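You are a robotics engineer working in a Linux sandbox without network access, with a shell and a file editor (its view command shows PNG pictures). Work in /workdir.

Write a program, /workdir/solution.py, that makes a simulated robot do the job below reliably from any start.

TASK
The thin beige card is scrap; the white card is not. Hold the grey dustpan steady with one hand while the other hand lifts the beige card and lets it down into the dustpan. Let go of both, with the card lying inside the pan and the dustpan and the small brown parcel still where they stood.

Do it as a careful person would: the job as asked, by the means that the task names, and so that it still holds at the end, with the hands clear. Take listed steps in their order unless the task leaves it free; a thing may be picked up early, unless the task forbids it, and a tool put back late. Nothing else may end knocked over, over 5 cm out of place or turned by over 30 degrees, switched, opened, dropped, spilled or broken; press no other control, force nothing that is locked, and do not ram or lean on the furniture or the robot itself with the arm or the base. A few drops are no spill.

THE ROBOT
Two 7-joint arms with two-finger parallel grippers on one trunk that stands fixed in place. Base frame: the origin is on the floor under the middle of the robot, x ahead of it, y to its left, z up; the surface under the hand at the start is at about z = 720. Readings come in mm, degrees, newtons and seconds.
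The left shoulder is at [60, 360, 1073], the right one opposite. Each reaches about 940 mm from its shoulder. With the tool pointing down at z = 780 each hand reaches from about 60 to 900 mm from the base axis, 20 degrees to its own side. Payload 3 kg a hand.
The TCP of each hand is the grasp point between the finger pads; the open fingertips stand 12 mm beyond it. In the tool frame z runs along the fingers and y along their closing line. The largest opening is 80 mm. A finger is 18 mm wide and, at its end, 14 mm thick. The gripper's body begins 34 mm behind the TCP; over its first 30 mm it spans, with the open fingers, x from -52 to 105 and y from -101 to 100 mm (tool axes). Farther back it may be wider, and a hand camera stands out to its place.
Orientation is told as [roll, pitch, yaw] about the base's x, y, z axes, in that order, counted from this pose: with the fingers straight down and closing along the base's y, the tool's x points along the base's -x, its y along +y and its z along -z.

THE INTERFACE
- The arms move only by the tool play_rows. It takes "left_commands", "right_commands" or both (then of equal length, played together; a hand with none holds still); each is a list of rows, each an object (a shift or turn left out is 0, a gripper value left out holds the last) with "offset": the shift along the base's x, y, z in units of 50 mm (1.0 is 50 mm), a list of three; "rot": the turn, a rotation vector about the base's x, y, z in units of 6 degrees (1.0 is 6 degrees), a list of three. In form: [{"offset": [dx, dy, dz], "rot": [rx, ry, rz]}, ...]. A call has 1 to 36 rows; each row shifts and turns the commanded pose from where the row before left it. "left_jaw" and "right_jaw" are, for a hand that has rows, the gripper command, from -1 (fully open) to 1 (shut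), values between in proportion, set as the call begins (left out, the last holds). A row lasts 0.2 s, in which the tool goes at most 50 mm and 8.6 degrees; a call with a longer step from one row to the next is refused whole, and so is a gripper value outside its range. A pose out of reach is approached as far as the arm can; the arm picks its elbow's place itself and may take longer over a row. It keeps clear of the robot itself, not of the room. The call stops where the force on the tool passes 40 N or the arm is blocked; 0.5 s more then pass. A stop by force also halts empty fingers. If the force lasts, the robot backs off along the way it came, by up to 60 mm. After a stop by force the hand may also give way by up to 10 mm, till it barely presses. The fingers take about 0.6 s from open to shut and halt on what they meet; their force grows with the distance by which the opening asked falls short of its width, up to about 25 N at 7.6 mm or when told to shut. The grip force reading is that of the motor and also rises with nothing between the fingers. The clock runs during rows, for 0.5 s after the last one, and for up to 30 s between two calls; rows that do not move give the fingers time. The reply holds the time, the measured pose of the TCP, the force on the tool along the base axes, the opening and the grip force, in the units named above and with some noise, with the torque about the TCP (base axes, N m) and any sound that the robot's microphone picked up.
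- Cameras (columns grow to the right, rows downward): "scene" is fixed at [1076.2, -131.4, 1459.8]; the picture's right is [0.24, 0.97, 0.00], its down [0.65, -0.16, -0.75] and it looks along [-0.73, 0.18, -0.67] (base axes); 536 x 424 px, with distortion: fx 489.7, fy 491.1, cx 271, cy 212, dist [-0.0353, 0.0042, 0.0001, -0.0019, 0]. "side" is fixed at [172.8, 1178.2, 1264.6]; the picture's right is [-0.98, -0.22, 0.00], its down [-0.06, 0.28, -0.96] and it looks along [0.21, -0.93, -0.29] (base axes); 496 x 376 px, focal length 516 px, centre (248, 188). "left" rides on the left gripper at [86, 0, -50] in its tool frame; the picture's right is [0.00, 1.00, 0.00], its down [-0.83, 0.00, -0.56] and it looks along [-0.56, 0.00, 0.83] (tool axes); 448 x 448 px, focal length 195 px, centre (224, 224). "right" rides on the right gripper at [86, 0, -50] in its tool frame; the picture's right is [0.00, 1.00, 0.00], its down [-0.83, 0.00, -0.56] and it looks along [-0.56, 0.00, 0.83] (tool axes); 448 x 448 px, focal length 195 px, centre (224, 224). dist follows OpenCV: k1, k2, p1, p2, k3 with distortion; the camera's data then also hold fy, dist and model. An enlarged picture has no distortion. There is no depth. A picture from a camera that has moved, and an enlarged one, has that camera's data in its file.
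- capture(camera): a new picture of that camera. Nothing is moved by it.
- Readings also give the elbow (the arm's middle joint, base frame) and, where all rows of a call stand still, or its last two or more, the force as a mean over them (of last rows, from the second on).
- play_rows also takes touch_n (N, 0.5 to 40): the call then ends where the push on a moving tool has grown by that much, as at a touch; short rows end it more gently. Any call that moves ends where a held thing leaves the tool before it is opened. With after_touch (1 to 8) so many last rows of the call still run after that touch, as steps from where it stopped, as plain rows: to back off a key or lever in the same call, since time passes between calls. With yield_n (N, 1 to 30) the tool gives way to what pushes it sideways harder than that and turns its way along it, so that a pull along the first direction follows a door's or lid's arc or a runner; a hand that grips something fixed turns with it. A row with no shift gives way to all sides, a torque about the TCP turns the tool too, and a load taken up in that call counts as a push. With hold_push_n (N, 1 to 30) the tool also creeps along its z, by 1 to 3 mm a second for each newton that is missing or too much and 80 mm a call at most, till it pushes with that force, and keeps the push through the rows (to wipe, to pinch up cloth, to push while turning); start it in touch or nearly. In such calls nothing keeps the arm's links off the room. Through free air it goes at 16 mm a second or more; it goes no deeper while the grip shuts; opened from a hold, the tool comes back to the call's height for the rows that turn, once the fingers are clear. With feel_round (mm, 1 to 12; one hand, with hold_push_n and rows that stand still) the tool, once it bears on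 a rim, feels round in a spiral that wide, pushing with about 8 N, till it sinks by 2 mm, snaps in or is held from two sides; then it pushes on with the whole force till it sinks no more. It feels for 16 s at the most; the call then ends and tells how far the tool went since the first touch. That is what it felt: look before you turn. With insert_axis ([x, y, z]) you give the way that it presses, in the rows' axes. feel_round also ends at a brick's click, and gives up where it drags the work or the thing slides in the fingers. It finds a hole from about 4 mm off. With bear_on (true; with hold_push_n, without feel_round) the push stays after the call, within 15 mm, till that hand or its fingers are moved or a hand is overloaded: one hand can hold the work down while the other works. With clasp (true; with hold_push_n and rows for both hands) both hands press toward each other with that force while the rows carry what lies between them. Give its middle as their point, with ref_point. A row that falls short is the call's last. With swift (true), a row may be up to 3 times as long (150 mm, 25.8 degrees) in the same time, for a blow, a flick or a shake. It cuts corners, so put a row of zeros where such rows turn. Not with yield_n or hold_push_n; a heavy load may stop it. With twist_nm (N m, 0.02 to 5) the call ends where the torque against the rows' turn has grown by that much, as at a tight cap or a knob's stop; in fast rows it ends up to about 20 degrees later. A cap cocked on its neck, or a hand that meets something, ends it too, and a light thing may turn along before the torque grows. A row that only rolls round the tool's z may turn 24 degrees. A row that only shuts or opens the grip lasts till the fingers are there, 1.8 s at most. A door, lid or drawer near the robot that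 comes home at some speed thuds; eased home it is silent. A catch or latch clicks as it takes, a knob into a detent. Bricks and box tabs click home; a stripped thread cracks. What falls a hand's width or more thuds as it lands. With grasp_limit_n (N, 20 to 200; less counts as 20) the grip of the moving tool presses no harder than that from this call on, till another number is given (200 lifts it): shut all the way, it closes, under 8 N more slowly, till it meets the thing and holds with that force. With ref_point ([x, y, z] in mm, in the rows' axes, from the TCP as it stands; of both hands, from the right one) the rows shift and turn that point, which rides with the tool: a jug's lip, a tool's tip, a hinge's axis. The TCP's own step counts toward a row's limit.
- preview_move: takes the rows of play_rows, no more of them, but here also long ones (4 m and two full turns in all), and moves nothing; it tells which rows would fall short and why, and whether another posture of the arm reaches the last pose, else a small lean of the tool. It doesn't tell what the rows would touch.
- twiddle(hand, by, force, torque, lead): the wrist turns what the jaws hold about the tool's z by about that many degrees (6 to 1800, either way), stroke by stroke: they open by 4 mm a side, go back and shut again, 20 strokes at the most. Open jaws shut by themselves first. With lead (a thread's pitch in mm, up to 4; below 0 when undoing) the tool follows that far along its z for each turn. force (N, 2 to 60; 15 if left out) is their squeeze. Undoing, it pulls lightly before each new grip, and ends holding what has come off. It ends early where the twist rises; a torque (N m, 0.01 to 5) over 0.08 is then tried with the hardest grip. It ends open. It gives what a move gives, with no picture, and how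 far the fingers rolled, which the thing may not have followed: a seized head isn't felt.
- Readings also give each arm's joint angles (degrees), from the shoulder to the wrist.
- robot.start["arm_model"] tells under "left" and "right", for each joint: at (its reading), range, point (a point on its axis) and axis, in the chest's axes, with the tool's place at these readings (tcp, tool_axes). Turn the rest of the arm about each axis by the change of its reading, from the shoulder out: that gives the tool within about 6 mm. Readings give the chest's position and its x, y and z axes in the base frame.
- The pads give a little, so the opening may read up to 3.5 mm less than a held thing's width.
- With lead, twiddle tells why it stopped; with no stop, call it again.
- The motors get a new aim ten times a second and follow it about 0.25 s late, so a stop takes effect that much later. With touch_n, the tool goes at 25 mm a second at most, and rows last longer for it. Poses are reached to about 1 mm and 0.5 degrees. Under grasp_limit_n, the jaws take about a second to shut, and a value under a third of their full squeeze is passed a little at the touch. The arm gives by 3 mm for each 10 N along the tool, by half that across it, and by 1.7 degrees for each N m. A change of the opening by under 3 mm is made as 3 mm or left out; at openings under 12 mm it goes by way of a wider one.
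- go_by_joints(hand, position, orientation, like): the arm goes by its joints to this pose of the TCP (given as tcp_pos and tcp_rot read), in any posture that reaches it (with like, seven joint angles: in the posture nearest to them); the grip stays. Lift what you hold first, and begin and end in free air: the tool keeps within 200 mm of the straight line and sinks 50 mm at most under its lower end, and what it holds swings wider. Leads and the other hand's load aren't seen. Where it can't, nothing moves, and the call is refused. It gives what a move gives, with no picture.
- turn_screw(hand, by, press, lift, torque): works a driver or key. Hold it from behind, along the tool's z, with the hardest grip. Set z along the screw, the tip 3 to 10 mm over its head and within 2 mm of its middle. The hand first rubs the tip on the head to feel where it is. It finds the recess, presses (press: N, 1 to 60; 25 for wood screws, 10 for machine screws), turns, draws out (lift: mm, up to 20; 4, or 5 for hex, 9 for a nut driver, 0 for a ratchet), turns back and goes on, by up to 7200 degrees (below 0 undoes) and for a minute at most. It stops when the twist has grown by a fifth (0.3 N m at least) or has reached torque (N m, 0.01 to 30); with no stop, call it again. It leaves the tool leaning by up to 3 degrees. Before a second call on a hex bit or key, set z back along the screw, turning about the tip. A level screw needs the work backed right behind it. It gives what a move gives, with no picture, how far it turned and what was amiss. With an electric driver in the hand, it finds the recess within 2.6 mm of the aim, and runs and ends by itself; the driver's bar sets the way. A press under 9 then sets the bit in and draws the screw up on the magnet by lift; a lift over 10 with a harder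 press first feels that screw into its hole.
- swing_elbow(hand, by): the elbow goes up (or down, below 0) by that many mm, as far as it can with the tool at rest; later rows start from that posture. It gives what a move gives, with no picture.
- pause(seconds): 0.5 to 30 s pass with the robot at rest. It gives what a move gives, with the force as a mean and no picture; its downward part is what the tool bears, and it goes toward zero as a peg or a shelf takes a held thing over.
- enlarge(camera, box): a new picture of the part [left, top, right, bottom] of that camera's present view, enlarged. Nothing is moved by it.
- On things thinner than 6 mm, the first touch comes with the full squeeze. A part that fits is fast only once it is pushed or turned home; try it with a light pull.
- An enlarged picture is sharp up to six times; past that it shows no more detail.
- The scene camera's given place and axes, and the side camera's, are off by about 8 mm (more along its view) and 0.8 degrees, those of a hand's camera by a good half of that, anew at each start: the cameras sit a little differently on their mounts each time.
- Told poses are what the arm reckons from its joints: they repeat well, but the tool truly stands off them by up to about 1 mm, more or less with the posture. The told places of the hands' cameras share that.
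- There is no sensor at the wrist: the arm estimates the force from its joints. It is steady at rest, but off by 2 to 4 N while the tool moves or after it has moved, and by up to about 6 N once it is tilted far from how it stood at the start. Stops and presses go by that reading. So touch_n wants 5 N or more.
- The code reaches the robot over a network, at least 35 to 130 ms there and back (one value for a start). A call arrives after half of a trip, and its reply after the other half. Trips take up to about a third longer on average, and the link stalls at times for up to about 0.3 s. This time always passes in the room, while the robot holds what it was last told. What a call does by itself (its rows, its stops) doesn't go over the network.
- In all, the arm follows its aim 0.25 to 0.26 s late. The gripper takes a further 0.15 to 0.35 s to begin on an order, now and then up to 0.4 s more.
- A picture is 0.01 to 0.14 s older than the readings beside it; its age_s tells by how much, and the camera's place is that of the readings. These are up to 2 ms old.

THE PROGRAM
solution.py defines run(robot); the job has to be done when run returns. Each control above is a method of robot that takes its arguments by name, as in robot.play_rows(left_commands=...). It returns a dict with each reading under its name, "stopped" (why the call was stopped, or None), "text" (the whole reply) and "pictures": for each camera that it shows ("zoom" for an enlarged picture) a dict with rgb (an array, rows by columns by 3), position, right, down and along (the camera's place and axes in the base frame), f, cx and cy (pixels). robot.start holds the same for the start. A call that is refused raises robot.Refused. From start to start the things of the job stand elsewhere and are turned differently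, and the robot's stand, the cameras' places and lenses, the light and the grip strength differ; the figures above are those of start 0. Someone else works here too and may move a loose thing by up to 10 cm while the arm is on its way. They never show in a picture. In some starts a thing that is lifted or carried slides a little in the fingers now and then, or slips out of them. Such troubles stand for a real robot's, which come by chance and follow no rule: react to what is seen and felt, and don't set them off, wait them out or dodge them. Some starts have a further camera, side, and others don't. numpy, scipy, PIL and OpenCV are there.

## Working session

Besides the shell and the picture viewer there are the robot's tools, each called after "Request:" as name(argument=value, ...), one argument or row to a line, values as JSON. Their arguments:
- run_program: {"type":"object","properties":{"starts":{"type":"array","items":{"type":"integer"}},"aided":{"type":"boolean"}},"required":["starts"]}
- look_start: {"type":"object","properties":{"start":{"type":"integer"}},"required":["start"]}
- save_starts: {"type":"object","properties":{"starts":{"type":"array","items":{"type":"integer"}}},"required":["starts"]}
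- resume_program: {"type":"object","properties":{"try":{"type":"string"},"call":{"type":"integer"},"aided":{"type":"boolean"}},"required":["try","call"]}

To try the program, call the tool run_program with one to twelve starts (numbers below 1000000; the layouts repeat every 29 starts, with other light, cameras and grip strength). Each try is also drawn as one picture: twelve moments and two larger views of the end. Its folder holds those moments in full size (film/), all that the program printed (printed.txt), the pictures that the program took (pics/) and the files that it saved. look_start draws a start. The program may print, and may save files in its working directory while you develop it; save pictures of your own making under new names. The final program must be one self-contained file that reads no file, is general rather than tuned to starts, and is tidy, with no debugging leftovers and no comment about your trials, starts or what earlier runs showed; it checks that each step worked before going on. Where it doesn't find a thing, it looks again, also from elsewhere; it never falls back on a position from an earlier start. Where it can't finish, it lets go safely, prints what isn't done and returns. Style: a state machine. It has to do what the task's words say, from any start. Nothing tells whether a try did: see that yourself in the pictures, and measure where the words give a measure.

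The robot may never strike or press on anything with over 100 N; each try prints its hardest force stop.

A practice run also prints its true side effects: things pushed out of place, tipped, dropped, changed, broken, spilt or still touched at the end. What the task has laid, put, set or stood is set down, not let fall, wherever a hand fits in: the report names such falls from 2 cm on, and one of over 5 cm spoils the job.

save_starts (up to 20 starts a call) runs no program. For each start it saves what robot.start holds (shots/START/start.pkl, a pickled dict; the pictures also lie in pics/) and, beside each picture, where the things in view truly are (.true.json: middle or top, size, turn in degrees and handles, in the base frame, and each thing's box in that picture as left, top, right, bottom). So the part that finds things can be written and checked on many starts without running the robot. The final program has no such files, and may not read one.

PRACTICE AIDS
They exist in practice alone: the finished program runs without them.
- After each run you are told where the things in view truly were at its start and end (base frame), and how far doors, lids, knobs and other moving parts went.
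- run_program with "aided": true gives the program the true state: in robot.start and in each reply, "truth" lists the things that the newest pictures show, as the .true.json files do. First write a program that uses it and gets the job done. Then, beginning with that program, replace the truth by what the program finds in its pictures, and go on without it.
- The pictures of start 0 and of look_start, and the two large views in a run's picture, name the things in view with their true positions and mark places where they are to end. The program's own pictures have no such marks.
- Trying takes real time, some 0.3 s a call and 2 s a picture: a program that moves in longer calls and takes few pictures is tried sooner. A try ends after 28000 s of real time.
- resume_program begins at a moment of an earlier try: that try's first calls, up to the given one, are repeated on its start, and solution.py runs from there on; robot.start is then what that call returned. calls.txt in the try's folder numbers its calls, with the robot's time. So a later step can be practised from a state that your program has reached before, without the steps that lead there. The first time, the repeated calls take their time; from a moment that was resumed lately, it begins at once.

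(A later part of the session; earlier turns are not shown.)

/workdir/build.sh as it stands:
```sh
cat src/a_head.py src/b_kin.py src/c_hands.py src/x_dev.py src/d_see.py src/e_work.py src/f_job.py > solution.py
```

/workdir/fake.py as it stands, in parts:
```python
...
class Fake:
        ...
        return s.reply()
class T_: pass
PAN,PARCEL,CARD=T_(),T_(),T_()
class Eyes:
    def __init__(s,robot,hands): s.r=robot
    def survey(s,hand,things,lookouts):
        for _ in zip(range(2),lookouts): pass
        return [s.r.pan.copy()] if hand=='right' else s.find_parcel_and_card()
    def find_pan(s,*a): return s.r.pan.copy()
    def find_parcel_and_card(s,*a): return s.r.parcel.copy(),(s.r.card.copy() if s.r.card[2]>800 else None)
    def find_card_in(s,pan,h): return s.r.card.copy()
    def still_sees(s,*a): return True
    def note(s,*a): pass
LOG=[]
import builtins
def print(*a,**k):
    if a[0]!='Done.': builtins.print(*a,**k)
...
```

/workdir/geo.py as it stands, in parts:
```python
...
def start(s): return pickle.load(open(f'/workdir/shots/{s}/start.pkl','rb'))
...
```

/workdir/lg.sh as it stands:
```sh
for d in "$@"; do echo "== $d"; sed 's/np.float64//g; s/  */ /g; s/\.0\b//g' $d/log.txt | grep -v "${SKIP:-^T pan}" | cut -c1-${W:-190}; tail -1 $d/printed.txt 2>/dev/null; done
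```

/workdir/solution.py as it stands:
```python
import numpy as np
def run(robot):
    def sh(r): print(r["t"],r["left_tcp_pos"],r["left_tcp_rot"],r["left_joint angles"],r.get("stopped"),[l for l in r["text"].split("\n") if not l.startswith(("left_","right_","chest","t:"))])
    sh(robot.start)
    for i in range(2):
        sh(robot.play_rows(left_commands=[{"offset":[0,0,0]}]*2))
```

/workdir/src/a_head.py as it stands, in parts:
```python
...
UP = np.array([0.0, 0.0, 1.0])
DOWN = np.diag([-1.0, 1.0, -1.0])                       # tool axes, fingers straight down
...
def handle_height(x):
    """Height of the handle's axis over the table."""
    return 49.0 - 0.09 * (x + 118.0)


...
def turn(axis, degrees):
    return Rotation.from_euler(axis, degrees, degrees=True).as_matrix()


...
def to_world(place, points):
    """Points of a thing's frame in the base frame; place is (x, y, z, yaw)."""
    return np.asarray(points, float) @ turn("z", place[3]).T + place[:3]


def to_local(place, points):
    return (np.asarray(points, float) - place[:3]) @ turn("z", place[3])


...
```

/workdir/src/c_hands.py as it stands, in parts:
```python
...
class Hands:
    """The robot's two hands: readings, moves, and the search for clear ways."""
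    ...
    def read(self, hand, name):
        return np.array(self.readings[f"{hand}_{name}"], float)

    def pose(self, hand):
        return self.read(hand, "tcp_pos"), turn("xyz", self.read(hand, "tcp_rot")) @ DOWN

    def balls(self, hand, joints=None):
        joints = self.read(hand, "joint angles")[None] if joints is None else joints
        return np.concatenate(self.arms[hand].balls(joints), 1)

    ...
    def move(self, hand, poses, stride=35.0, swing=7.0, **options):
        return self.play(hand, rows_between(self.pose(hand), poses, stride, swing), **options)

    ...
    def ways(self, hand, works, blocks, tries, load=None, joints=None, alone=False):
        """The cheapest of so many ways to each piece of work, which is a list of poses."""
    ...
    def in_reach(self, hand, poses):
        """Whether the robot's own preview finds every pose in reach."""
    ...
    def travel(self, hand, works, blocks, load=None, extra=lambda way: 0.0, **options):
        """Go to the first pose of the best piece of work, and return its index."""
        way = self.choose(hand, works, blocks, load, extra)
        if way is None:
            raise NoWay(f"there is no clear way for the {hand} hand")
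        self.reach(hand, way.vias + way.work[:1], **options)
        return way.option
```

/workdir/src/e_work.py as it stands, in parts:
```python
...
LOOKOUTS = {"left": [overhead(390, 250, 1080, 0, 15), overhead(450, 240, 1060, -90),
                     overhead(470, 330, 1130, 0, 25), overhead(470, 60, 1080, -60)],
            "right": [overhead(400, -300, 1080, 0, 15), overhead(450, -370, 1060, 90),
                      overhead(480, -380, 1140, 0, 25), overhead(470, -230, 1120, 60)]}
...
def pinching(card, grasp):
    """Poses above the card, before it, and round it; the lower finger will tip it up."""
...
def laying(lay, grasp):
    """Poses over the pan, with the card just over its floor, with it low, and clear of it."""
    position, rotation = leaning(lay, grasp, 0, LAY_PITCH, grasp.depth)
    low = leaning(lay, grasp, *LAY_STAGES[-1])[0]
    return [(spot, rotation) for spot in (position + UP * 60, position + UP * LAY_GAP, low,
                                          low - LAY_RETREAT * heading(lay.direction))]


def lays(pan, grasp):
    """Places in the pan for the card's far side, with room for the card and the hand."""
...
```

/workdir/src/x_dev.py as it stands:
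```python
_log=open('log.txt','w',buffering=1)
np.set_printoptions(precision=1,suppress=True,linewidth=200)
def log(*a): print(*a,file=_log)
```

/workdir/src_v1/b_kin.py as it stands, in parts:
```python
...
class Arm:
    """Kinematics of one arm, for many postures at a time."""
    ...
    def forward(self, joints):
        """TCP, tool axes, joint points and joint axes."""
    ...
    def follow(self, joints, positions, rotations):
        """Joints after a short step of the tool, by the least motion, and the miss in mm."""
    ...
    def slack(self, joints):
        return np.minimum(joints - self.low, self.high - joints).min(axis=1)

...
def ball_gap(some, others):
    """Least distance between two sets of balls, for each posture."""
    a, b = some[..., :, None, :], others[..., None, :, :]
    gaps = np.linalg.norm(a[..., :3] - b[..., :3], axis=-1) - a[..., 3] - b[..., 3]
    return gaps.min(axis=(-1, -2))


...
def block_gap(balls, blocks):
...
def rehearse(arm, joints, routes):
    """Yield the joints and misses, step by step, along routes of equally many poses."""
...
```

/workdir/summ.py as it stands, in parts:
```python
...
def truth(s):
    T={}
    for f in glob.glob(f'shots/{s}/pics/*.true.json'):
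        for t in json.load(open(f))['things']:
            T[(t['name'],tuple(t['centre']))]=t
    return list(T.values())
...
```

```bash
cd /workdir && cat off.py; cat > /tmp/g.py <<'E'
exec(open('/workdir/off.py').read())
s=start(7); L,R=Arm(s,'left'),Arm(s,'right')
r=np.concatenate(R.balls(np.array([[6.5,12.2,5.5,160.9,-154.1,15.8,-10.9]])),1)[0]
for q in ([25.5,78.7,60.5,59.2,-57.2,52.1,-109.1],[24.5,83.3,66.3,57.6,-64.7,54.8,-108.4],[23.8,87.4,71.4,56.6,-71.3,56.7,-107.6],[23.5,92.1,77.1,55.2,-78.3,58.9,-107.4],[24.0,92.9,76.4,54.3,-78.2,58.0,-107.9],[22.9,97.4,86.5,54.9,-88.2,63.7,-107.6],[27.1,80.9,50.2,60.7,-50.9,42.8,-112.5]):
    l=np.concatenate(L.balls(np.array([q])),1)[0]
    g=np.linalg.norm(l[:,None,:3]-r[None,:,:3],axis=-1)-l[:,None,3]-r[None,:,3]
    o=np.argsort(g.ravel())[:3]
    print(L.forward(np.array([q]))[0][0],[(int(i//len(r)),int(i%len(r)),round(g.ravel()[i])) for i in o])
print(np.c_[np.arange(len(l)),l,r].round())
E
sh build.sh; python3 /tmp/g.py; grep -h "PREVIEW" runs/*/log.txt | cut -c1-250 | head -20
```

```text
import sys,time,pickle,glob
src=''.join(open(f'/workdir/src/{n}.py').read() for n in ('a_head','b_kin','c_hands','e_work','f_job'))
exec(src)
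def log(*a): pass
from geo import start
from summ import truth
np.set_printoptions(precision=0,suppress=True,linewidth=200)
[ 490. -344.  844.] [(15, 16, 24), (29, 31, 44), (18, 31, 56)]
[ 491. -344.  831.] [(15, 16, 24), (29, 31, 39), (18, 31, 54)]
[ 490. -344.  820.] [(15, 16, 25), (29, 31, 35), (18, 31, 51)]
[ 490. -344.  807.] [(15, 16, 26), (29, 31, 34), (18, 31, 50)]
[ 491. -343.  795.] [(15, 16, 27), (29, 31, 34), (18, 31, 51)]
[ 490. -344.  808.] [(15, 16, 26), (29, 31, 33), (18, 31, 50)]
[ 492. -324.  759.] [(26, 31, 38), (29, 31, 39), (15, 16, 46)]
[[   0.   60.  360.  973.   62.   60. -360.  973.   62.]
 [   1.   60.  360.  883.   66.   60. -360.  883.   66.]
 [   2.   60.  360.  793.   78.   60. -360.  793.   78.]
 [   3.   35.  311. 1073.   62.   66. -415. 1073.   62.]
 [   4.   85.  409. 1073.   62.   54. -305. 1073.   62.]
 [   5.  157.  310. 1090.   62.   83. -357. 1181.   62.]
 [   6.  227.  275. 1103.   62.  100. -355. 1258.   62.]
 [   7.  296.  239. 1115.   62.  116. -354. 1335.   62.]
 [   8.  294.  129. 1112.   60.  216. -389. 1363.   60.]
 [   9.  338.  186. 1029.   60.  194. -282. 1365.   60.]
 [  10.  405.   91. 1072.   58.  294. -316. 1301.   58.]
 [  11.  417.   40. 1044.   58.  301. -313. 1241.   58.]
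 [  12.  395.  -18. 1022.   50.  298. -344. 1184.   50.]
 [  13.  370.  -81.  999.   38.  296. -380. 1122.   38.]
 [  14.  378. -138.  969.   40.  302. -382. 1057.   40.]
 [  15.  402. -195.  935.   48.  312. -370.  988.   48.]
 [  16.  463. -176.  926.   52.  328. -307.  993.   52.]
 [  17.  498. -235.  797.   32.  307. -213.  830.   32.]
 [  18.  495. -268.  809.   32.  305. -248.  830.   32.]
 [  19.  493. -301.  821.   32.  303. -283.  830.   32.]
 [  20.  491. -334.  833.   32.  300. -318.  830.   32.]
 [  21.  489. -367.  845.   32.  298. -353.  830.   32.]
 [  22.  498. -226.  774.   14.  315. -197.  813.   14.]
 [  23.  487. -389.  834.   14.  304. -370.  813.   14.]
 [  24.  498. -234.  859.   36.  284. -232.  885.   36.]
 [  25.  491. -328.  894.   36.  278. -332.  885.   36.]
 [  26.  495. -277.  886.   50.  277. -282.  894.   50.]
 [  27.  496. -259.  938.   50.  257. -280.  945.   50.]
 [  28.  497. -241.  984.   50.  238. -279.  991.   50.]
 [  29.  461. -302.  812.   22.  277. -281.  809.   22.]
 [  30.  548. -303.  827.   20.  351. -286.  856.   20.]
 [  31.  581. -310.  812.   24.  388. -289.  854.   24.]
 [  32.  495. -280.  743.   12.  330. -238.  769.   12.]
 [  33.  495. -272.  764.   12.  322. -237.  789.   12.]
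 [  34.  489. -368.  775.   12.  324. -332.  769.   12.]
 [  35.  489. -360.  796.   12.  316. -331.  789.   12.]]
  PREVIEW 8 left hand would fall short: row 6, 7, 8 (row 6: the arm would meet the other arm; short by 89.0 mm and 21.0 degrees; no clear posture reaches the last pose from here; it does with the tool turned by [-11.0, -10.0, 4.0] degrees about the b
  PREVIEW 8 left hand would fall short: row 6, 7, 8 (row 6: the arm would meet the other arm; short by 70.0 mm and 4.0 degrees; no clear posture reaches the last pose from here; it does with the tool turned by [-15.0, -3.0, 0.0] degrees about the bas
  PREVIEW 8 left hand would fall short: row 6, 7, 8 (row 6: the arm would meet the other arm; short by 69.0 mm and 11.0 degrees; no clear posture reaches the last pose from here; it does with the tool turned by [-11.0, -10.0, 4.0] degrees about the b
  PREVIEW 9 left hand would fall short: row 7, 8, 9 (row 7: the arm would meet the other arm; short by 76.0 mm and 12.0 degrees; no clear posture reaches the last pose from here; it does with the tool turned by [-15.0, -3.0, 0.0] degrees about the ba
  PREVIEW 11 left hand would fall short: row 9, 10, 11 (row 9: the arm would meet the other arm; short by 42.0 mm and 12.0 degrees; no clear posture reaches the last pose from here)
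  PREVIEW 10 left hand would fall short: row 8, 9, 10 (row 8: the arm would meet the other arm; short by 5.0 mm and 2.0 degrees; no clear posture reaches the last pose from here)
  PREVIEW 10 left hand would fall short: row 8, 9, 10 (row 8: the arm would meet the other arm; short by 8.0 mm and 4.0 degrees; no clear posture reaches the last pose from here)
```

```bash
cd /workdir && cat summ.py | head -20; cat > /tmp/l.py <<'E'
exec(open('/workdir/off.py').read())
for n in range(29):
    T=truth(n); p=[t for t in T if t['name']=='dustpan'][0]
    print(n,p['centre'][:2],p['yaw'],end=' | ')
E
python3 /tmp/l.py; echo; grep -h "^hold\|^crowding\|^lay\|RESULT" runs/011_*/log.txt runs/012_*/log.txt | sed 's/np.float64//g; s/  */ /g' | cut -c1-110 | paste - - - - | cut -c1-300; nproc
```

```text
import json,glob,pickle,sys
def truth(s):
    T={}
    for f in glob.glob(f'shots/{s}/pics/*.true.json'):
        for t in json.load(open(f))['things']:
            T[(t['name'],tuple(t['centre']))]=t
    return list(T.values())
if __name__=='__main__':
  for s in sorted(int(p.split('/')[1]) for p in glob.glob('shots/*')):
    T=truth(s)
    d=pickle.load(open(f'shots/{s}/start.pkl','rb'))
    g=lambda n:[t for t in T if t['name']==n]
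    p=g('dustpan')[0]; b=g('small parcel')[0]; c=[t for t in g('contents card') if t['centre'][2]>760]
    print(s,'pan',p['centre'],p['yaw'],p['handles'][0],'| box',b['centre'],b['yaw'],'| card',[(t['centre'],t['yaw']) for t in c], len(d['pictures']))
0 [449.0, -194.0] 2.0 | 1 [431.0, -284.0] 79.0 | 2 [458.0, -358.0] 100.0 | 3 [468.0, -354.0] 106.0 | 4 [409.0, -331.0] 82.0 | 5 [384.0, -327.0] 73.0 | 6 [501.0, -227.0] -12.0 | 7 [441.0, -291.0] -4.0 | 8 [458.0, -187.0] 7.0 | 9 [380.0, -388.0] 111.0 | 10 [467.0, -266.0] -85.0 | 11 [460.0, -252.0] 5.0 | 12 [496.0, -272.0] 86.0 | 13 [449.0, -281.0] 102.0 | 14 [498.0, -228.0] -10.0 | 15 [436.0, -229.0] -10.0 | 16 [485.0, -246.0] -2.0 | 17 [519.0, -254.0] 1.0 | 18 [453.0, -165.0] 83.0 | 19 [459.0, -363.0] 88.0 | 20 [435.0, -314.0] 98.0 | 21 [410.0, -252.0] -94.0 | 22 [394.0, -401.0] 76.0 | 23 [488.0, -191.0] -3.0 | 24 [385.0, -291.0] 71.0 | 25 [473.0, -267.0] 85.0 | 26 [430.0, -335.0] 80.0 | 27 [374.0, -364.0] 68.0 | 28 [451.0, -257.0] -2.0 | 
hold [-135, 0, 50.53] ((-180.0), array([ 0. , 0.5, -0. ])) crowding 2.7935510547125384	crowding 3.4314747031182598 [ 23.1 12.3 7.9 161.2 -140.7 23.3 -11.7]	lay [ 40. -70. 3.] 271.9707431954572 43.1	RESULT margin 15.68219171845465
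hold [-135, 0, 50.53] ((-180.0), array([ 0. , 0.5, -0. ])) crowding 75.90199976214632	crowding 21.305712593555537 [ 16.2 15.5 9.8 154.9 -123.3 23.6 -21.2]	lay [ 50. -50. 3.] 272.9188982401591 21.7	RESULT margin 13.227302795619764
hold [-115, 0, 48.73] ((-180.0), array([ 0. , 0.4, -0. ])) crowding 55.05171569954122	crowding 26.320205875588446 [ 11.3 12.2 2. 160.9 -153.9 15.9 -9.1]	lay [ 40. -60. 3.] 266.0607377485762 32.1	RESULT margin 17.101164986217384
hold [-135, 0, 50.53] ((-180.0), array([ 0. , 0.5, -0. ])) crowding 2.5015222684310015	crowding 3.5542378902979364 [ 21.8 12.7 7.1 160. -147.8 22.1 -11.9]	lay [ 40. -60. 3.] 277.1222534262206 26.2	RESULT margin 19.32878857329841
hold [-135, 0, 50.53] ((-180.0), array([ 0. , 0.3, -0. ])) crowding 12.224874862666432	crowding 14.632009285189515 [ 6.1 14.8 6.1 156.4 -149.7 6.8 -23.6]	lay [ 40. -80. 3.] 274.6807863225103 19.9	RESULT margin 20.003165410820973
hold [-135, 0, 50.53] ((-180.0), array([ 0. , 0.5, -0. ])) crowding 46.378364500601485	crowding 10.571143962156635 [ 16.9 14.9 8.3 155.6 -127.6 22.5 -19.4]	lay [ 40. -60. 3.] 260.1498040280271 35.9	RESULT margin 18.40131746642351
hold [-135, 0, 50.53] ((-180.0), array([ 0. , 0.5, -0. ])) crowding 13.64844085811769	crowding 7.576263659626619 [ 17.7 11.1 13.9 163.9 -127.4 26.1 -13.2]	lay [ 40. -60. 3.] 260.1498040280271 28.0	RESULT margin 21.77235451181677
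hold [100, -121.0, 23] ((0.0), array([0. , 0.8, 0. ])) crowding 84.89321716343922	crowding 67.55660102681969 [ -6.9 20.6 -8.8 164.2 83.1 47.4 -7.1]	lay [40. 70. 3.] -3.697461771059153 23.4	RESULT margin 21.49403842492605
hold [-135, 0, 50.53] ((0.0), array([ 0. , -0.3, 0. ])) crowding 1.708785767016806	crowding 1.708785767016806 [ -6.4 16.4 -19.9 154.8 58.8 24.1 -158.7]	lay [20. -0. 3.] 255.9232937060743 27.3	RESULT margin 40.29352314230529
hold [-135, 0, 50.53] ((-180.0), array([ 0. , 0.5, -0. ])) crowding 7.854344086365099	crowding 3.5957633504458433 [ 5.4 10.5 15.5 165. -148.1 25. -10.1]	lay [ 40. -60. 3.] 267.7868320841988 22.9	RESULT margin 19.402465080711004
hold [-135, 0, 50.53] ((0.0), array([ 0. , -0.3, 0. ]))	crowding 1.9396531451118149 [ 7.8 15.6 -12.8 155.5 68.7 19.7 -150.5]	lay [ 20. -20. 3.] 258.73102050038153 41.9	RESULT margin 41.90918647455912 [ 456. -243.7 724. 78.5]
hold [-115, 0, 48.73] ((-180.0), array([ 0. , 0.4, -0. ]))	crowding 28.979077422208043 [ 6.6 12.3 5.4 160.9 -154.2 15.8 -10.7]	lay [ 40. -70. 3.] 266.19771198547664 29.7	hold [100, -120.5, 23] ((0.0), array([0. , 0.8, 0. ]))
crowding 30.068126658207966 [ -8.4 24.6 -9.9 151.6 65.4 50.6 2.9]	lay [40. 60. 3.] 5.562970682289219 28.9	RESULT margin 20.660815501437398 [ 507.2 -303.2 724. 0.1]	
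2
```

```bash
cd /workdir && cat > st1.py <<'E'
exec(open('fake.py').read().split("if __name__")[0])
print=builtins.print
def study(n):
    r=Fake(n); j=Job(r); H=j.hands; j.pan,j.parcel,j.card=r.pan,r.parcel,r.card
    blocks=j.blocks()
    card=np.append(to_world(j.parcel,[BALANCE-PARCEL_HALF[0],-50,PARCEL_HEIGHT]),35); grasp=Grasp(12.,0.,22.)
    L,R=H.arms['left'],H.arms['right']
    taking=H.ways('left',[pinching(card,grasp)],blocks,40,alone=True)[0]
    O=list(lays(j.pan,grasp))
    W=H.ways('left',[laying(l,grasp) for l in O],blocks,12,joints=taking.postures[0],alone=True)
    ok=[(w,l) for w,l in zip(W,O) if w.cost<60]
    at=[H.balls('left',w.postures) for w,l in ok]
    dice=np.random.default_rng(0); res=[]
    for x,lean,roll,side in itertools.product((-105,-120,-135,-150),(-15,0,15,28,40),(-25,0,25),(0,180)):
        axes=turn('x',roll)@turn('y',-lean)@turn('z',side)@DOWN
        p,rot=to_world(j.pan,[x,0,handle_height(x)]),turn('z',j.pan[3])@axes
        q=dice.uniform([-60,-10,-60,130,-160,-20,-200],[60,40,60,170,160,90,110],(60,7))
        for _ in range(12): q,m=R.follow(q,p[None],rot[None])
        tr,fo,fi=R.balls(q)
        good=(m<1)&(R.slack(q)>7)&(block_gap(fo,[PLATFORM,TABLE]+blocks)>5)&(ball_gap(tr,np.concatenate([fo,fi],1)[:,7:])>15)&(abs(q[:,[0,2]]).max(1)<80)
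        for qq in q[good]:
            b=H.balls('right',qq[None]); g=np.array([ball_gap(b,a).min() for a in at]); k=g.argmax()
            res.append((g[k],x,lean,roll,side,qq,int(ok[k][1].direction),to_local(j.pan,ok[k][1].foot)[:2],int(ok[k][0].cost)))
    res.sort(key=lambda t:-t[0]); seen=set(); print('layout',n,j.pan)
    for t in res:
        if t[1:5] not in seen and (len(seen)<7 or (t[3]==0 and len(seen)<10)): seen.add(t[1:5]); print(' ',int(t[0]),*t[1:])
for n in map(int,sys.argv[1:]): study(n)
E
export OMP_NUM_THREADS=1; python3 st1.py 7 28 > /tmp/a.txt & python3 st1.py 15 > /tmp/b.txt; wait; cat /tmp/a.txt /tmp/b.txt | sed 's/  */ /g; s/\. / /g; s/\.\]/]/g'
```

```text
Traceback (most recent call last):
  File "/workdir/st1.py", line 27, in <module>
    for n in map(int,sys.argv[1:]): study(n)
                                    ~~~~~^^^
  File "/workdir/st1.py", line 4, in study
    r=Fake(n); j=Job(r); H=j.hands; j.pan,j.parcel,j.card=r.pan,r.parcel,r.card
                 ~~~^^^
  File "<string>", line 597, in __init__
TypeError: Eyes.__init__() missing 1 required positional argument: 'hands'
Traceback (most recent call last):
  File "/workdir/st1.py", line 27, in <module>
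    for n in map(int,sys.argv[1:]): study(n)
                                    ~~~~~^^^
  File "/workdir/st1.py", line 4, in study
    r=Fake(n); j=Job(r); H=j.hands; j.pan,j.parcel,j.card=r.pan,r.parcel,r.card
                 ~~~^^^
  File "<string>", line 597, in __init__
TypeError: Eyes.__init__() missing 1 required positional argument: 'hands'
```

```bash
cd /workdir && python3 - <<'E'
s=open('fake.py').read()
a=s.index("class T_: pass"); b=s.index("LOG=[]")
s=s[:a]+'''class T_:
    def __init__(s,name=None,place=None): s.name,s.place=name,place
PAN,PARCEL,CARD=T_('pan'),T_('parcel'),T_('card')
class Eyes:
    def __init__(s,robot): s.r=robot
    def survey(s,hand,lookouts):
        for _ in zip(range(2),lookouts): pass
        return [t.place for t in s.look(hand)]
    def look(s,hand):
        if hand=='right': return [T_(place=s.r.pan.copy())]
        return [T_(place=s.r.parcel.copy()),T_(place=s.r.card.copy())] if s.r.card[2]>800 else None
    def find(s,hand,thing,near): return s.r.pan.copy() if thing is PAN else s.r.card.copy()
    def still_sees(s,*a): return True
'''+s[b:]
open('fake.py','w').write(s)
E
export OMP_NUM_THREADS=1; python3 st1.py 7 28 > /tmp/a.txt & python3 st1.py 15 > /tmp/b.txt; wait; cat /tmp/a.txt /tmp/b.txt | sed 's/  */ /g; s/\. / /g; s/\.\]/]/g'
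```

```text
layout 7 [ 441 -291 720 -4]
 72 -135 15 -25 0 [-45 22 63 167 -96 48 110] 206 [10 -0] 3
 71 -150 15 -25 0 [ 63 30 -3 158 108 -24 -45] 206 [10 -0] 3
 65 -150 0 0 0 [ 26 14 -26 167 -92 -6 97] 206 [10 -0] 3
 63 -150 0 25 0 [ -69 36 38 163 -116 -0 86] 206 [10 -0] 3
 58 -120 15 -25 0 [-45 24 62 165 -96 49 108] 206 [10 -0] 3
 54 -150 15 25 0 [ -53 20 56 165 153 16 -147] 206 [10 -0] 3
 52 -150 15 25 180 [-57 22 57 165 157 14 26] 281 [ 50 -80] 2
 52 -135 0 0 0 [-14 14 11 167 -87 3 87] 206 [10 -0] 3
 51 -105 28 0 0 [ 0 12 13 163 -154 24 -190] 206 [10 -0] 3
 47 -150 15 0 0 [ 20 11 -6 162 -154 8 -187] 206 [10 -0] 3
layout 28 [ 451 -257 720 -2]
 86 -150 28 0 0 [ 11 9 12 167 -148 25 -188] 193 [10 10] 2
 78 -150 28 -25 180 [ 45 10 -10 167 -100 35 -49] 208 [ 10 -40] 1
 78 -150 15 -25 0 [-43 27 67 165 -93 53 110] 193 [10 10] 2
 73 -135 28 0 0 [ -27 14 43 166 -144 29 -201] 208 [ 10 -30] 1
 67 -150 0 25 0 [ -61 38 39 160 -119 0 95] 208 [ 10 -40] 1
 67 -135 15 -25 0 [ -64 72 73 166 -111 96 101] 208 [ 10 -30] 1
 66 -120 15 0 0 [ -70 40 65 165 -121 39 109] 208 [ 10 -40] 1
 58 -150 28 0 180 [ 33 9 -7 166 -150 23 -3] 208 [ 10 -40] 1
 56 -150 0 0 0 [ 69 14 -24 166 85 6 -37] 193 [10 10] 2
 56 -120 28 0 0 [ 42 13 -18 161 -154 20 -179] 193 [10 10] 2
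layout 15 [ 436 -229 720 -10]
 92 -150 40 -25 180 [ 26 16 25 163 -91 53 -39] 200 [ 10 -40] 1
 87 -150 28 0 0 [ 21 10 13 165 -126 27 -191] 185 [10 -0] 3
 86 -135 40 0 0 [ 74 14 -29 165 -126 33 -177] 200 [ 10 -40] 1
 83 -150 28 -25 180 [ -43 67 73 163 -106 99 -56] 200 [ 10 -40] 1
 82 -150 15 -25 0 [ 40 11 1 163 -62 32 107] 185 [10 -0] 3
 73 -135 28 0 0 [ -17 15 46 165 -125 33 -200] 185 [10 -0] 3
 68 -135 15 -25 0 [ 34 12 4 161 -64 32 107] 185 [10 -0] 3
 58 -150 0 0 0 [ 12 13 5 167 -72 1 99] 185 [10 -0] 3
 58 -150 28 0 180 [ 54 11 -17 164 -127 22 -6] 200 [ 10 -40] 1
 58 -120 28 0 0 [ 33 12 -2 161 -130 23 -190] 185 [10 -0] 3
```

```bash
cd /workdir && cat src/a_head.py src/b_kin.py src/c_hands.py src/x_dev.py src/e_work.py > solution.py && cat >> solution.py <<'E'
def run(robot):
    H=Hands(robot); R=H.arms['right']
    H.travel('right',[[LOOKOUTS['right'][1]]],[])
    pan=np.array([441,-291,720,-4.])
    for (x,lean,roll,side),q in (((-135,15,-25,0),[-45,22,63,167,-96,48,110]),((-105,28,0,0),[0,12,13,163,-154,24,-190]),((-135,0,0,0),[-14,14,11,167,-87,3,87])):
        axes=turn('x',roll)@turn('y',-lean)@turn('z',side)@DOWN
        p,rot=to_world(pan,[x,0,handle_height(x)]),turn('z',pan[3])@axes
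        top=(p+[50,0,130],rot)
        for qq,m in rehearse(R,np.array(q,float),[[(p,rot),(p+UP*55,rot),top]]): pass
        log('want',qq,m,H.readings['t'])
        try:
            r=robot.go_by_joints(hand='right',position=top[0].tolist(),orientation=Rotation.from_matrix(rot@DOWN).as_euler('xyz',degrees=True).tolist(),like=qq[0].tolist())
        except robot.Refused as e:
            log('refused',e); continue
        H.readings.update(r); log(r['t'],H.read('right','joint angles'),H.pose('right')[0]-top[0],r['stopped'],[l for l in r["text"].split("\n") if not l.startswith(("left_","right_","chest","t:"))])
        log(H.in_reach('right',[(p+UP*55,rot),(p,rot)]))
        H.move('right',[(p+UP*55,rot),(p+UP*5,rot)],stride=10); log(q,H.read('right','joint angles'),H.pose('right')[0]-p)
        H.move('right',[(p+UP*55,rot),top],stride=20)
        r=robot.go_by_joints(hand='right',position=[450,-370,1060],orientation=[0,0,90],like=[10.3,-27.6,-11.1,147.6,-5.9,59.6,-86.6]); H.readings.update(r)
        log('back',r['t'],H.read('right','joint angles'))
E
```

```text
(no output)
```

Request:
run_program(
  starts=[7],
)

```text
start 7: the program ran to its end; ended at 33 s after 13 calls; force stops 0; side effects: none; picture: runs/016_start7/film.png
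truly, at the start (base frame, mm): dustpan middle [441.0, -291.0, 752.0], turned -4.0 degrees; contents card middle [400.0, 194.0, 820.0], turned -90.0 degrees; small parcel middle [450.0, 200.0, 770.0], turned -90.0 degrees; sponge middle [610.0, -60.0, 736.0]; polythene sleeve middle [660.0, 100.0, 720.0], its own corners [[561.0, 165.0, 720.0], [569.0, 25.0, 720.0], [759.0, 35.0, 720.0], [751.0, 175.0, 720.0]], 100% lying open
truly, at the end (base frame, mm): dustpan middle [441.0, -291.0, 752.0], turned -4.0 degrees; contents card middle [400.0, 194.0, 820.0], turned -90.0 degrees; small parcel middle [450.0, 200.0, 770.0], turned -90.0 degrees; sponge middle [610.0, -60.0, 736.0]; polythene sleeve middle [660.0, 100.0, 720.0], its own corners [[561.0, 165.0, 720.0], [569.0, 25.0, 720.0], [759.0, 35.0, 720.0], [751.0, 175.0, 720.0]], 100% lying open
```

```bash
cd /workdir && SKIP='^zzz' W=330 sh lg.sh runs/016_start7
```

```text
== runs/016_start7
way right 0 0.3 0 [ 14.3 -28. -14.9 147.6 -8. 59.9 -84.9]
want [[-94.7 42.8 115.5 167.2 -76.3 71. 82.2]] [0.] 3.9
refused it found no way there; nothing moved
want [[ -36.8 -14.3 44.1 157.9 -140.9 -6.3 -205.2]] [0.1] 3.9
8 [ -36.6 -14.3 44.5 157.7 -143.4 -6.2 -202.2] [-0.4 -0.5 0.4] None []
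True
[0, 12, 13, 163, -154, 24, -190] [ -29. 13. 38.3 164.7 -149.7 26.4 -200.3] [-0.3 1. 5.7]
back 18.1 [ 10.3 -27.6 -11.1 147.6 -5.8 59.7 -86.4]
want [[ 91.3 10.9 -96.5 164.2 -108.4 -16.4 109.4]] [86.3] 18.1
22.2 [ 66.6 -41.5 -65.1 168.3 -54.9 47.5 56.4] [ 0.1 -0.1 0.3] None []
True
[-14, 14, 11, 167, -87, 3, 87] [-71.4 -30.2 116.6 167.4 93.9 26.8 -41.6] [ 0.6 -0.2 4.8]
back 32.8 [ 10.3 -27.6 -11.2 147.7 -5.8 59.4 -86.8]
```

View /workdir/runs/016_start7/film.png

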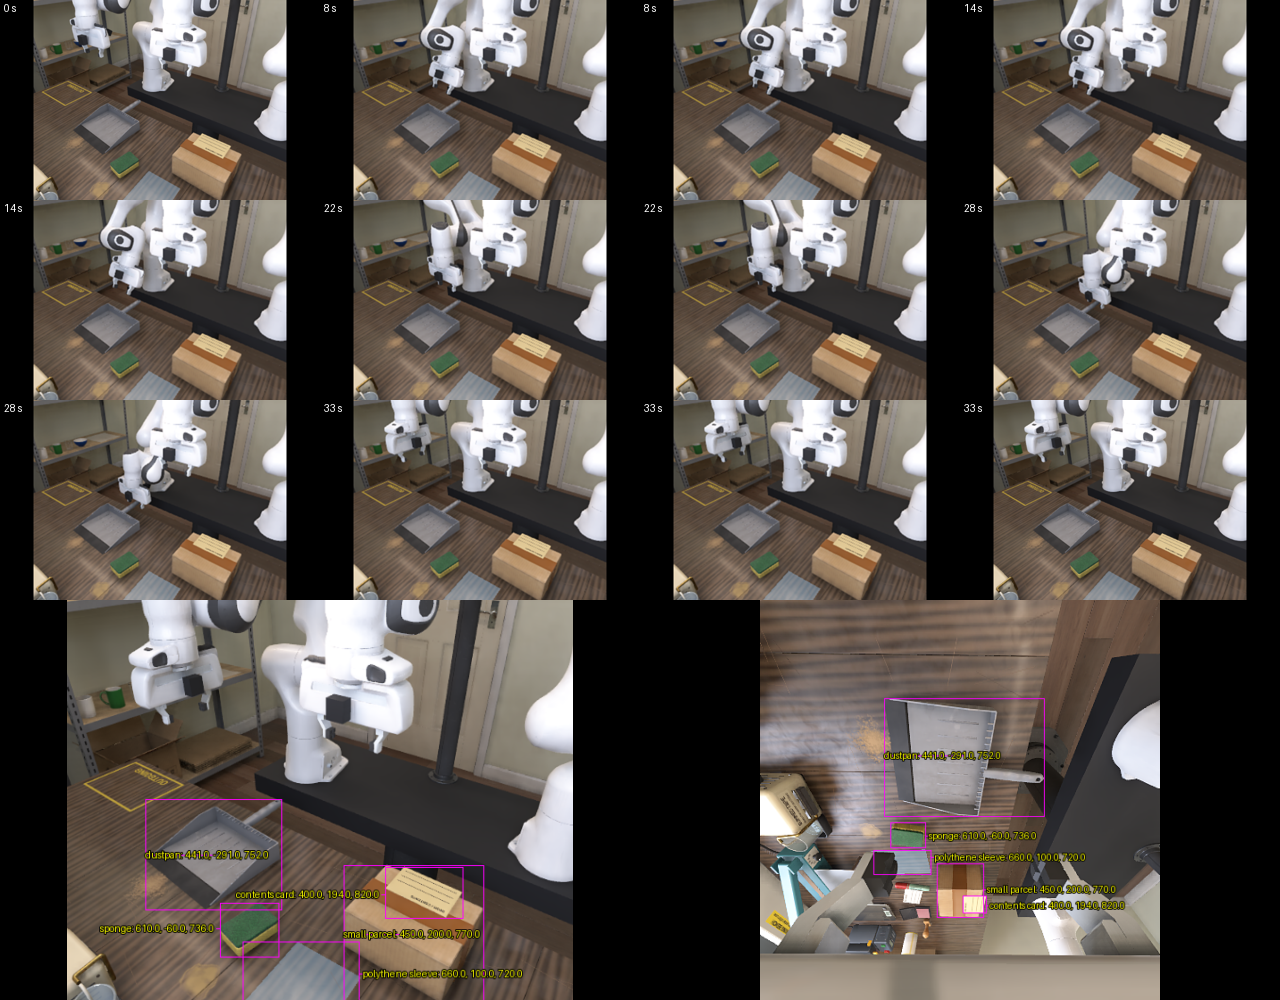

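```bash
cd /workdir && for d in runs/009_start32 runs/011_start36 runs/011_start43; do echo $d; grep -v "^ push\|^T pan\|STATE\|way right" $d/log.txt | sed 's/np.float64//g; s/  */ /g; s/\.0\b//g' | cut -c1-130 | sed -n 4,22p; done; ls runs/012_start65/pics | head -50 | tr '\n' ' '
```

```text
runs/009_start32
T card [450, 194, 820] -90 0 [500, 200, 770] -90
hold [-135, 0, 50.53] ((0), array([ 0. , -0.3, 0. ]))
grip (22, 17.2) [0.9 1. 0.5]
way left 0 1.2 2.7 [ 27.3 21.8 27.6 152.5 -107.4 81.9 79.2]
T card [450, 194, 820] -90 0 [500, 200, 770] -90
T card [518, 178, 820] -86 0 [500, 200, 770] -90
way left 0 0.5 0 [ 12.7 -0.2 11.8 149.8 0.1 30.4 28.5]
T card [518, 178, 820] -86 0 [500, 200, 770] -90
T card [518, 178, 820] -86 0 [500, 200, 770] -90
T card [474, 175, 820] -85 0 [499, 199, 770] -90
way left 0 0.2 0 [ 13.3 -0.2 11.6 149.7 0.1 30.4 29.9]
T card [474, 175, 820] -85 0 [499, 199, 770] -90
T card [474, 175, 820] -85 0 [499, 199, 770] -90
T card [445, 173, 820] -84 0 [499, 199, 770] -90
way left 4 0.9 2.1 [ 28.3 21.7 26.8 152.4 -107. 81.7 79.2]
T card [445, 173, 820] -84 0 [499, 199, 770] -90
T card [445, 173, 820] -84 0 [499, 199, 770] -90
pinched Grasp(along=-30, skew=(9), depth=(9.5)) (0, 41.9) 33.3
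T pinched True [450, 175, 834] -83 15 [821, 846] in tool [24.1 0.2 45.1] pan [468, -354, 752] 106 0
runs/011_start36
crowding 26.320205875588446 [ 11.3 12.2 2. 160.9 -153.9 15.9 -9.1]
grip 21.9 [ 0.1 0.3 -0.3]
way left 0 1.2 2.7 [ 36.7 19.1 25.9 157.2 -99.6 82.2 83. ]
T card [400, 194, 820] -90 0 [450, 200, 770] -90
T card [472, 210, 820] -86 0 [450, 200, 770] -90
way left 0 0.5 0 [ 23.6 -7.9 1.8 159.2 0.5 28.7 29. ]
T card [411, 199, 820] -89 0 [449, 200, 770] -90
way left 0 0.2 0 [ 23. -8. 2.7 159.3 0.8 28.7 26. ]
T card [398, 197, 820] -89 0 [449, 200, 770] -90
way left 0 1 2.5 [ 28.2 20.8 34.1 157.4 -100.8 85.2 82.6]
T card [398, 197, 820] -89 0 [449, 200, 770] -90
rim Grasp(along=-44, skew=(14), depth=(9)) (0, 33.6) 26.2
T card [386, 135, 820] -71 0 [449, 200, 770] -90
goal [385. 134. 820.5 18. ] [386. 135. 820.5 19. ]
way left 0 0.5 0 [ 23.1 22.7 38.8 156.4 -100.8 87.7 81.8]
T card [386, 135, 820] -71 0 [449, 200, 770] -90
firm Grasp(along=(12), skew=0, depth=(22)) True 32.2 26.2
way left 8 23.3 2.5 [ 23.4 81.2 53.2 64.6 -55.9 42.9 -110.3]
lay [ 40. -60. 3.] 266.0607377485762 32.1
runs/011_start43
crowding 10.571143962156635 [ 16.9 14.9 8.3 155.6 -127.6 22.5 -19.4]
grip 21.8 [0.9 0.7 0. ]
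way left 0 1.3 2.7 [ 23.9 17.8 24.8 159.7 -113.1 80.1 83.2]
T card [450, 244, 820] -90 0 [500, 250, 770] -90
T card [508, 216, 820] -84 0 [500, 250, 770] -90
way left 0 0.5 0 [ 14.9 -2.3 4.9 152.4 0.4 29.8 25.5]
T card [461, 214, 820] -86 0 [499, 249, 770] -90
way left 0 0.2 0 [ 14.8 -2.3 5.4 152.4 0.4 29.8 23.8]
T card [442, 213, 820] -86 0 [498, 249, 770] -90
way left 4 0.9 1.5 [ 22.7 18. 26.4 159.8 -112.9 80.7 83.1]
T card [442, 213, 820] -86 0 [498, 249, 770] -90
rim Grasp(along=-30, skew=(11), depth=(12)) (0, 36.8) 28.5
T card [436, 184, 820] -72 0 [498, 249, 770] -90
goal [434. 183. 820.5 18. ] [436. 184. 820.5 18. ]
way left 0 0.5 0 [ 13.6 19.6 34.2 160. -114.6 83.3 82. ]
T card [436, 184, 820] -72 0 [498, 249, 770] -90
firm Grasp(along=(16), skew=0, depth=(22)) True 36.4 28.5
way left 7 9.8 2.5 [ 15.1 81.5 55.5 66.6 -54. 45.6 -123.9]
lay [ 40. -60. 3.] 260.1498040280271 35.9
000_left.json 000_left.png 000_right.json 000_right.png 000_scene.json 000_scene.png 000_side.json 000_side.png 003_left.json 003_left.png 007_left.json 007_left.png 014_right.json 014_right.png 018_right.json 018_right.png 022_left.json 022_left.png 026_left.json 026_left.png 032_left.json 032_left.png 038_left.json 038_left.png 045_left.json 045_left.png 052_left.json 052_left.png 088_left.json 088_left.png 095_left.json 095_left.png 134_left.json 134_left.png 139_left.json 139_left.png 145_left.json 145_left.png 170_left.json 170_left.png 176_left.json 176_left.png 199_left.json 199_left.png 205_left.json 205_left.png 226_left.json 226_left.png 232_left.json 232_left.png 
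```

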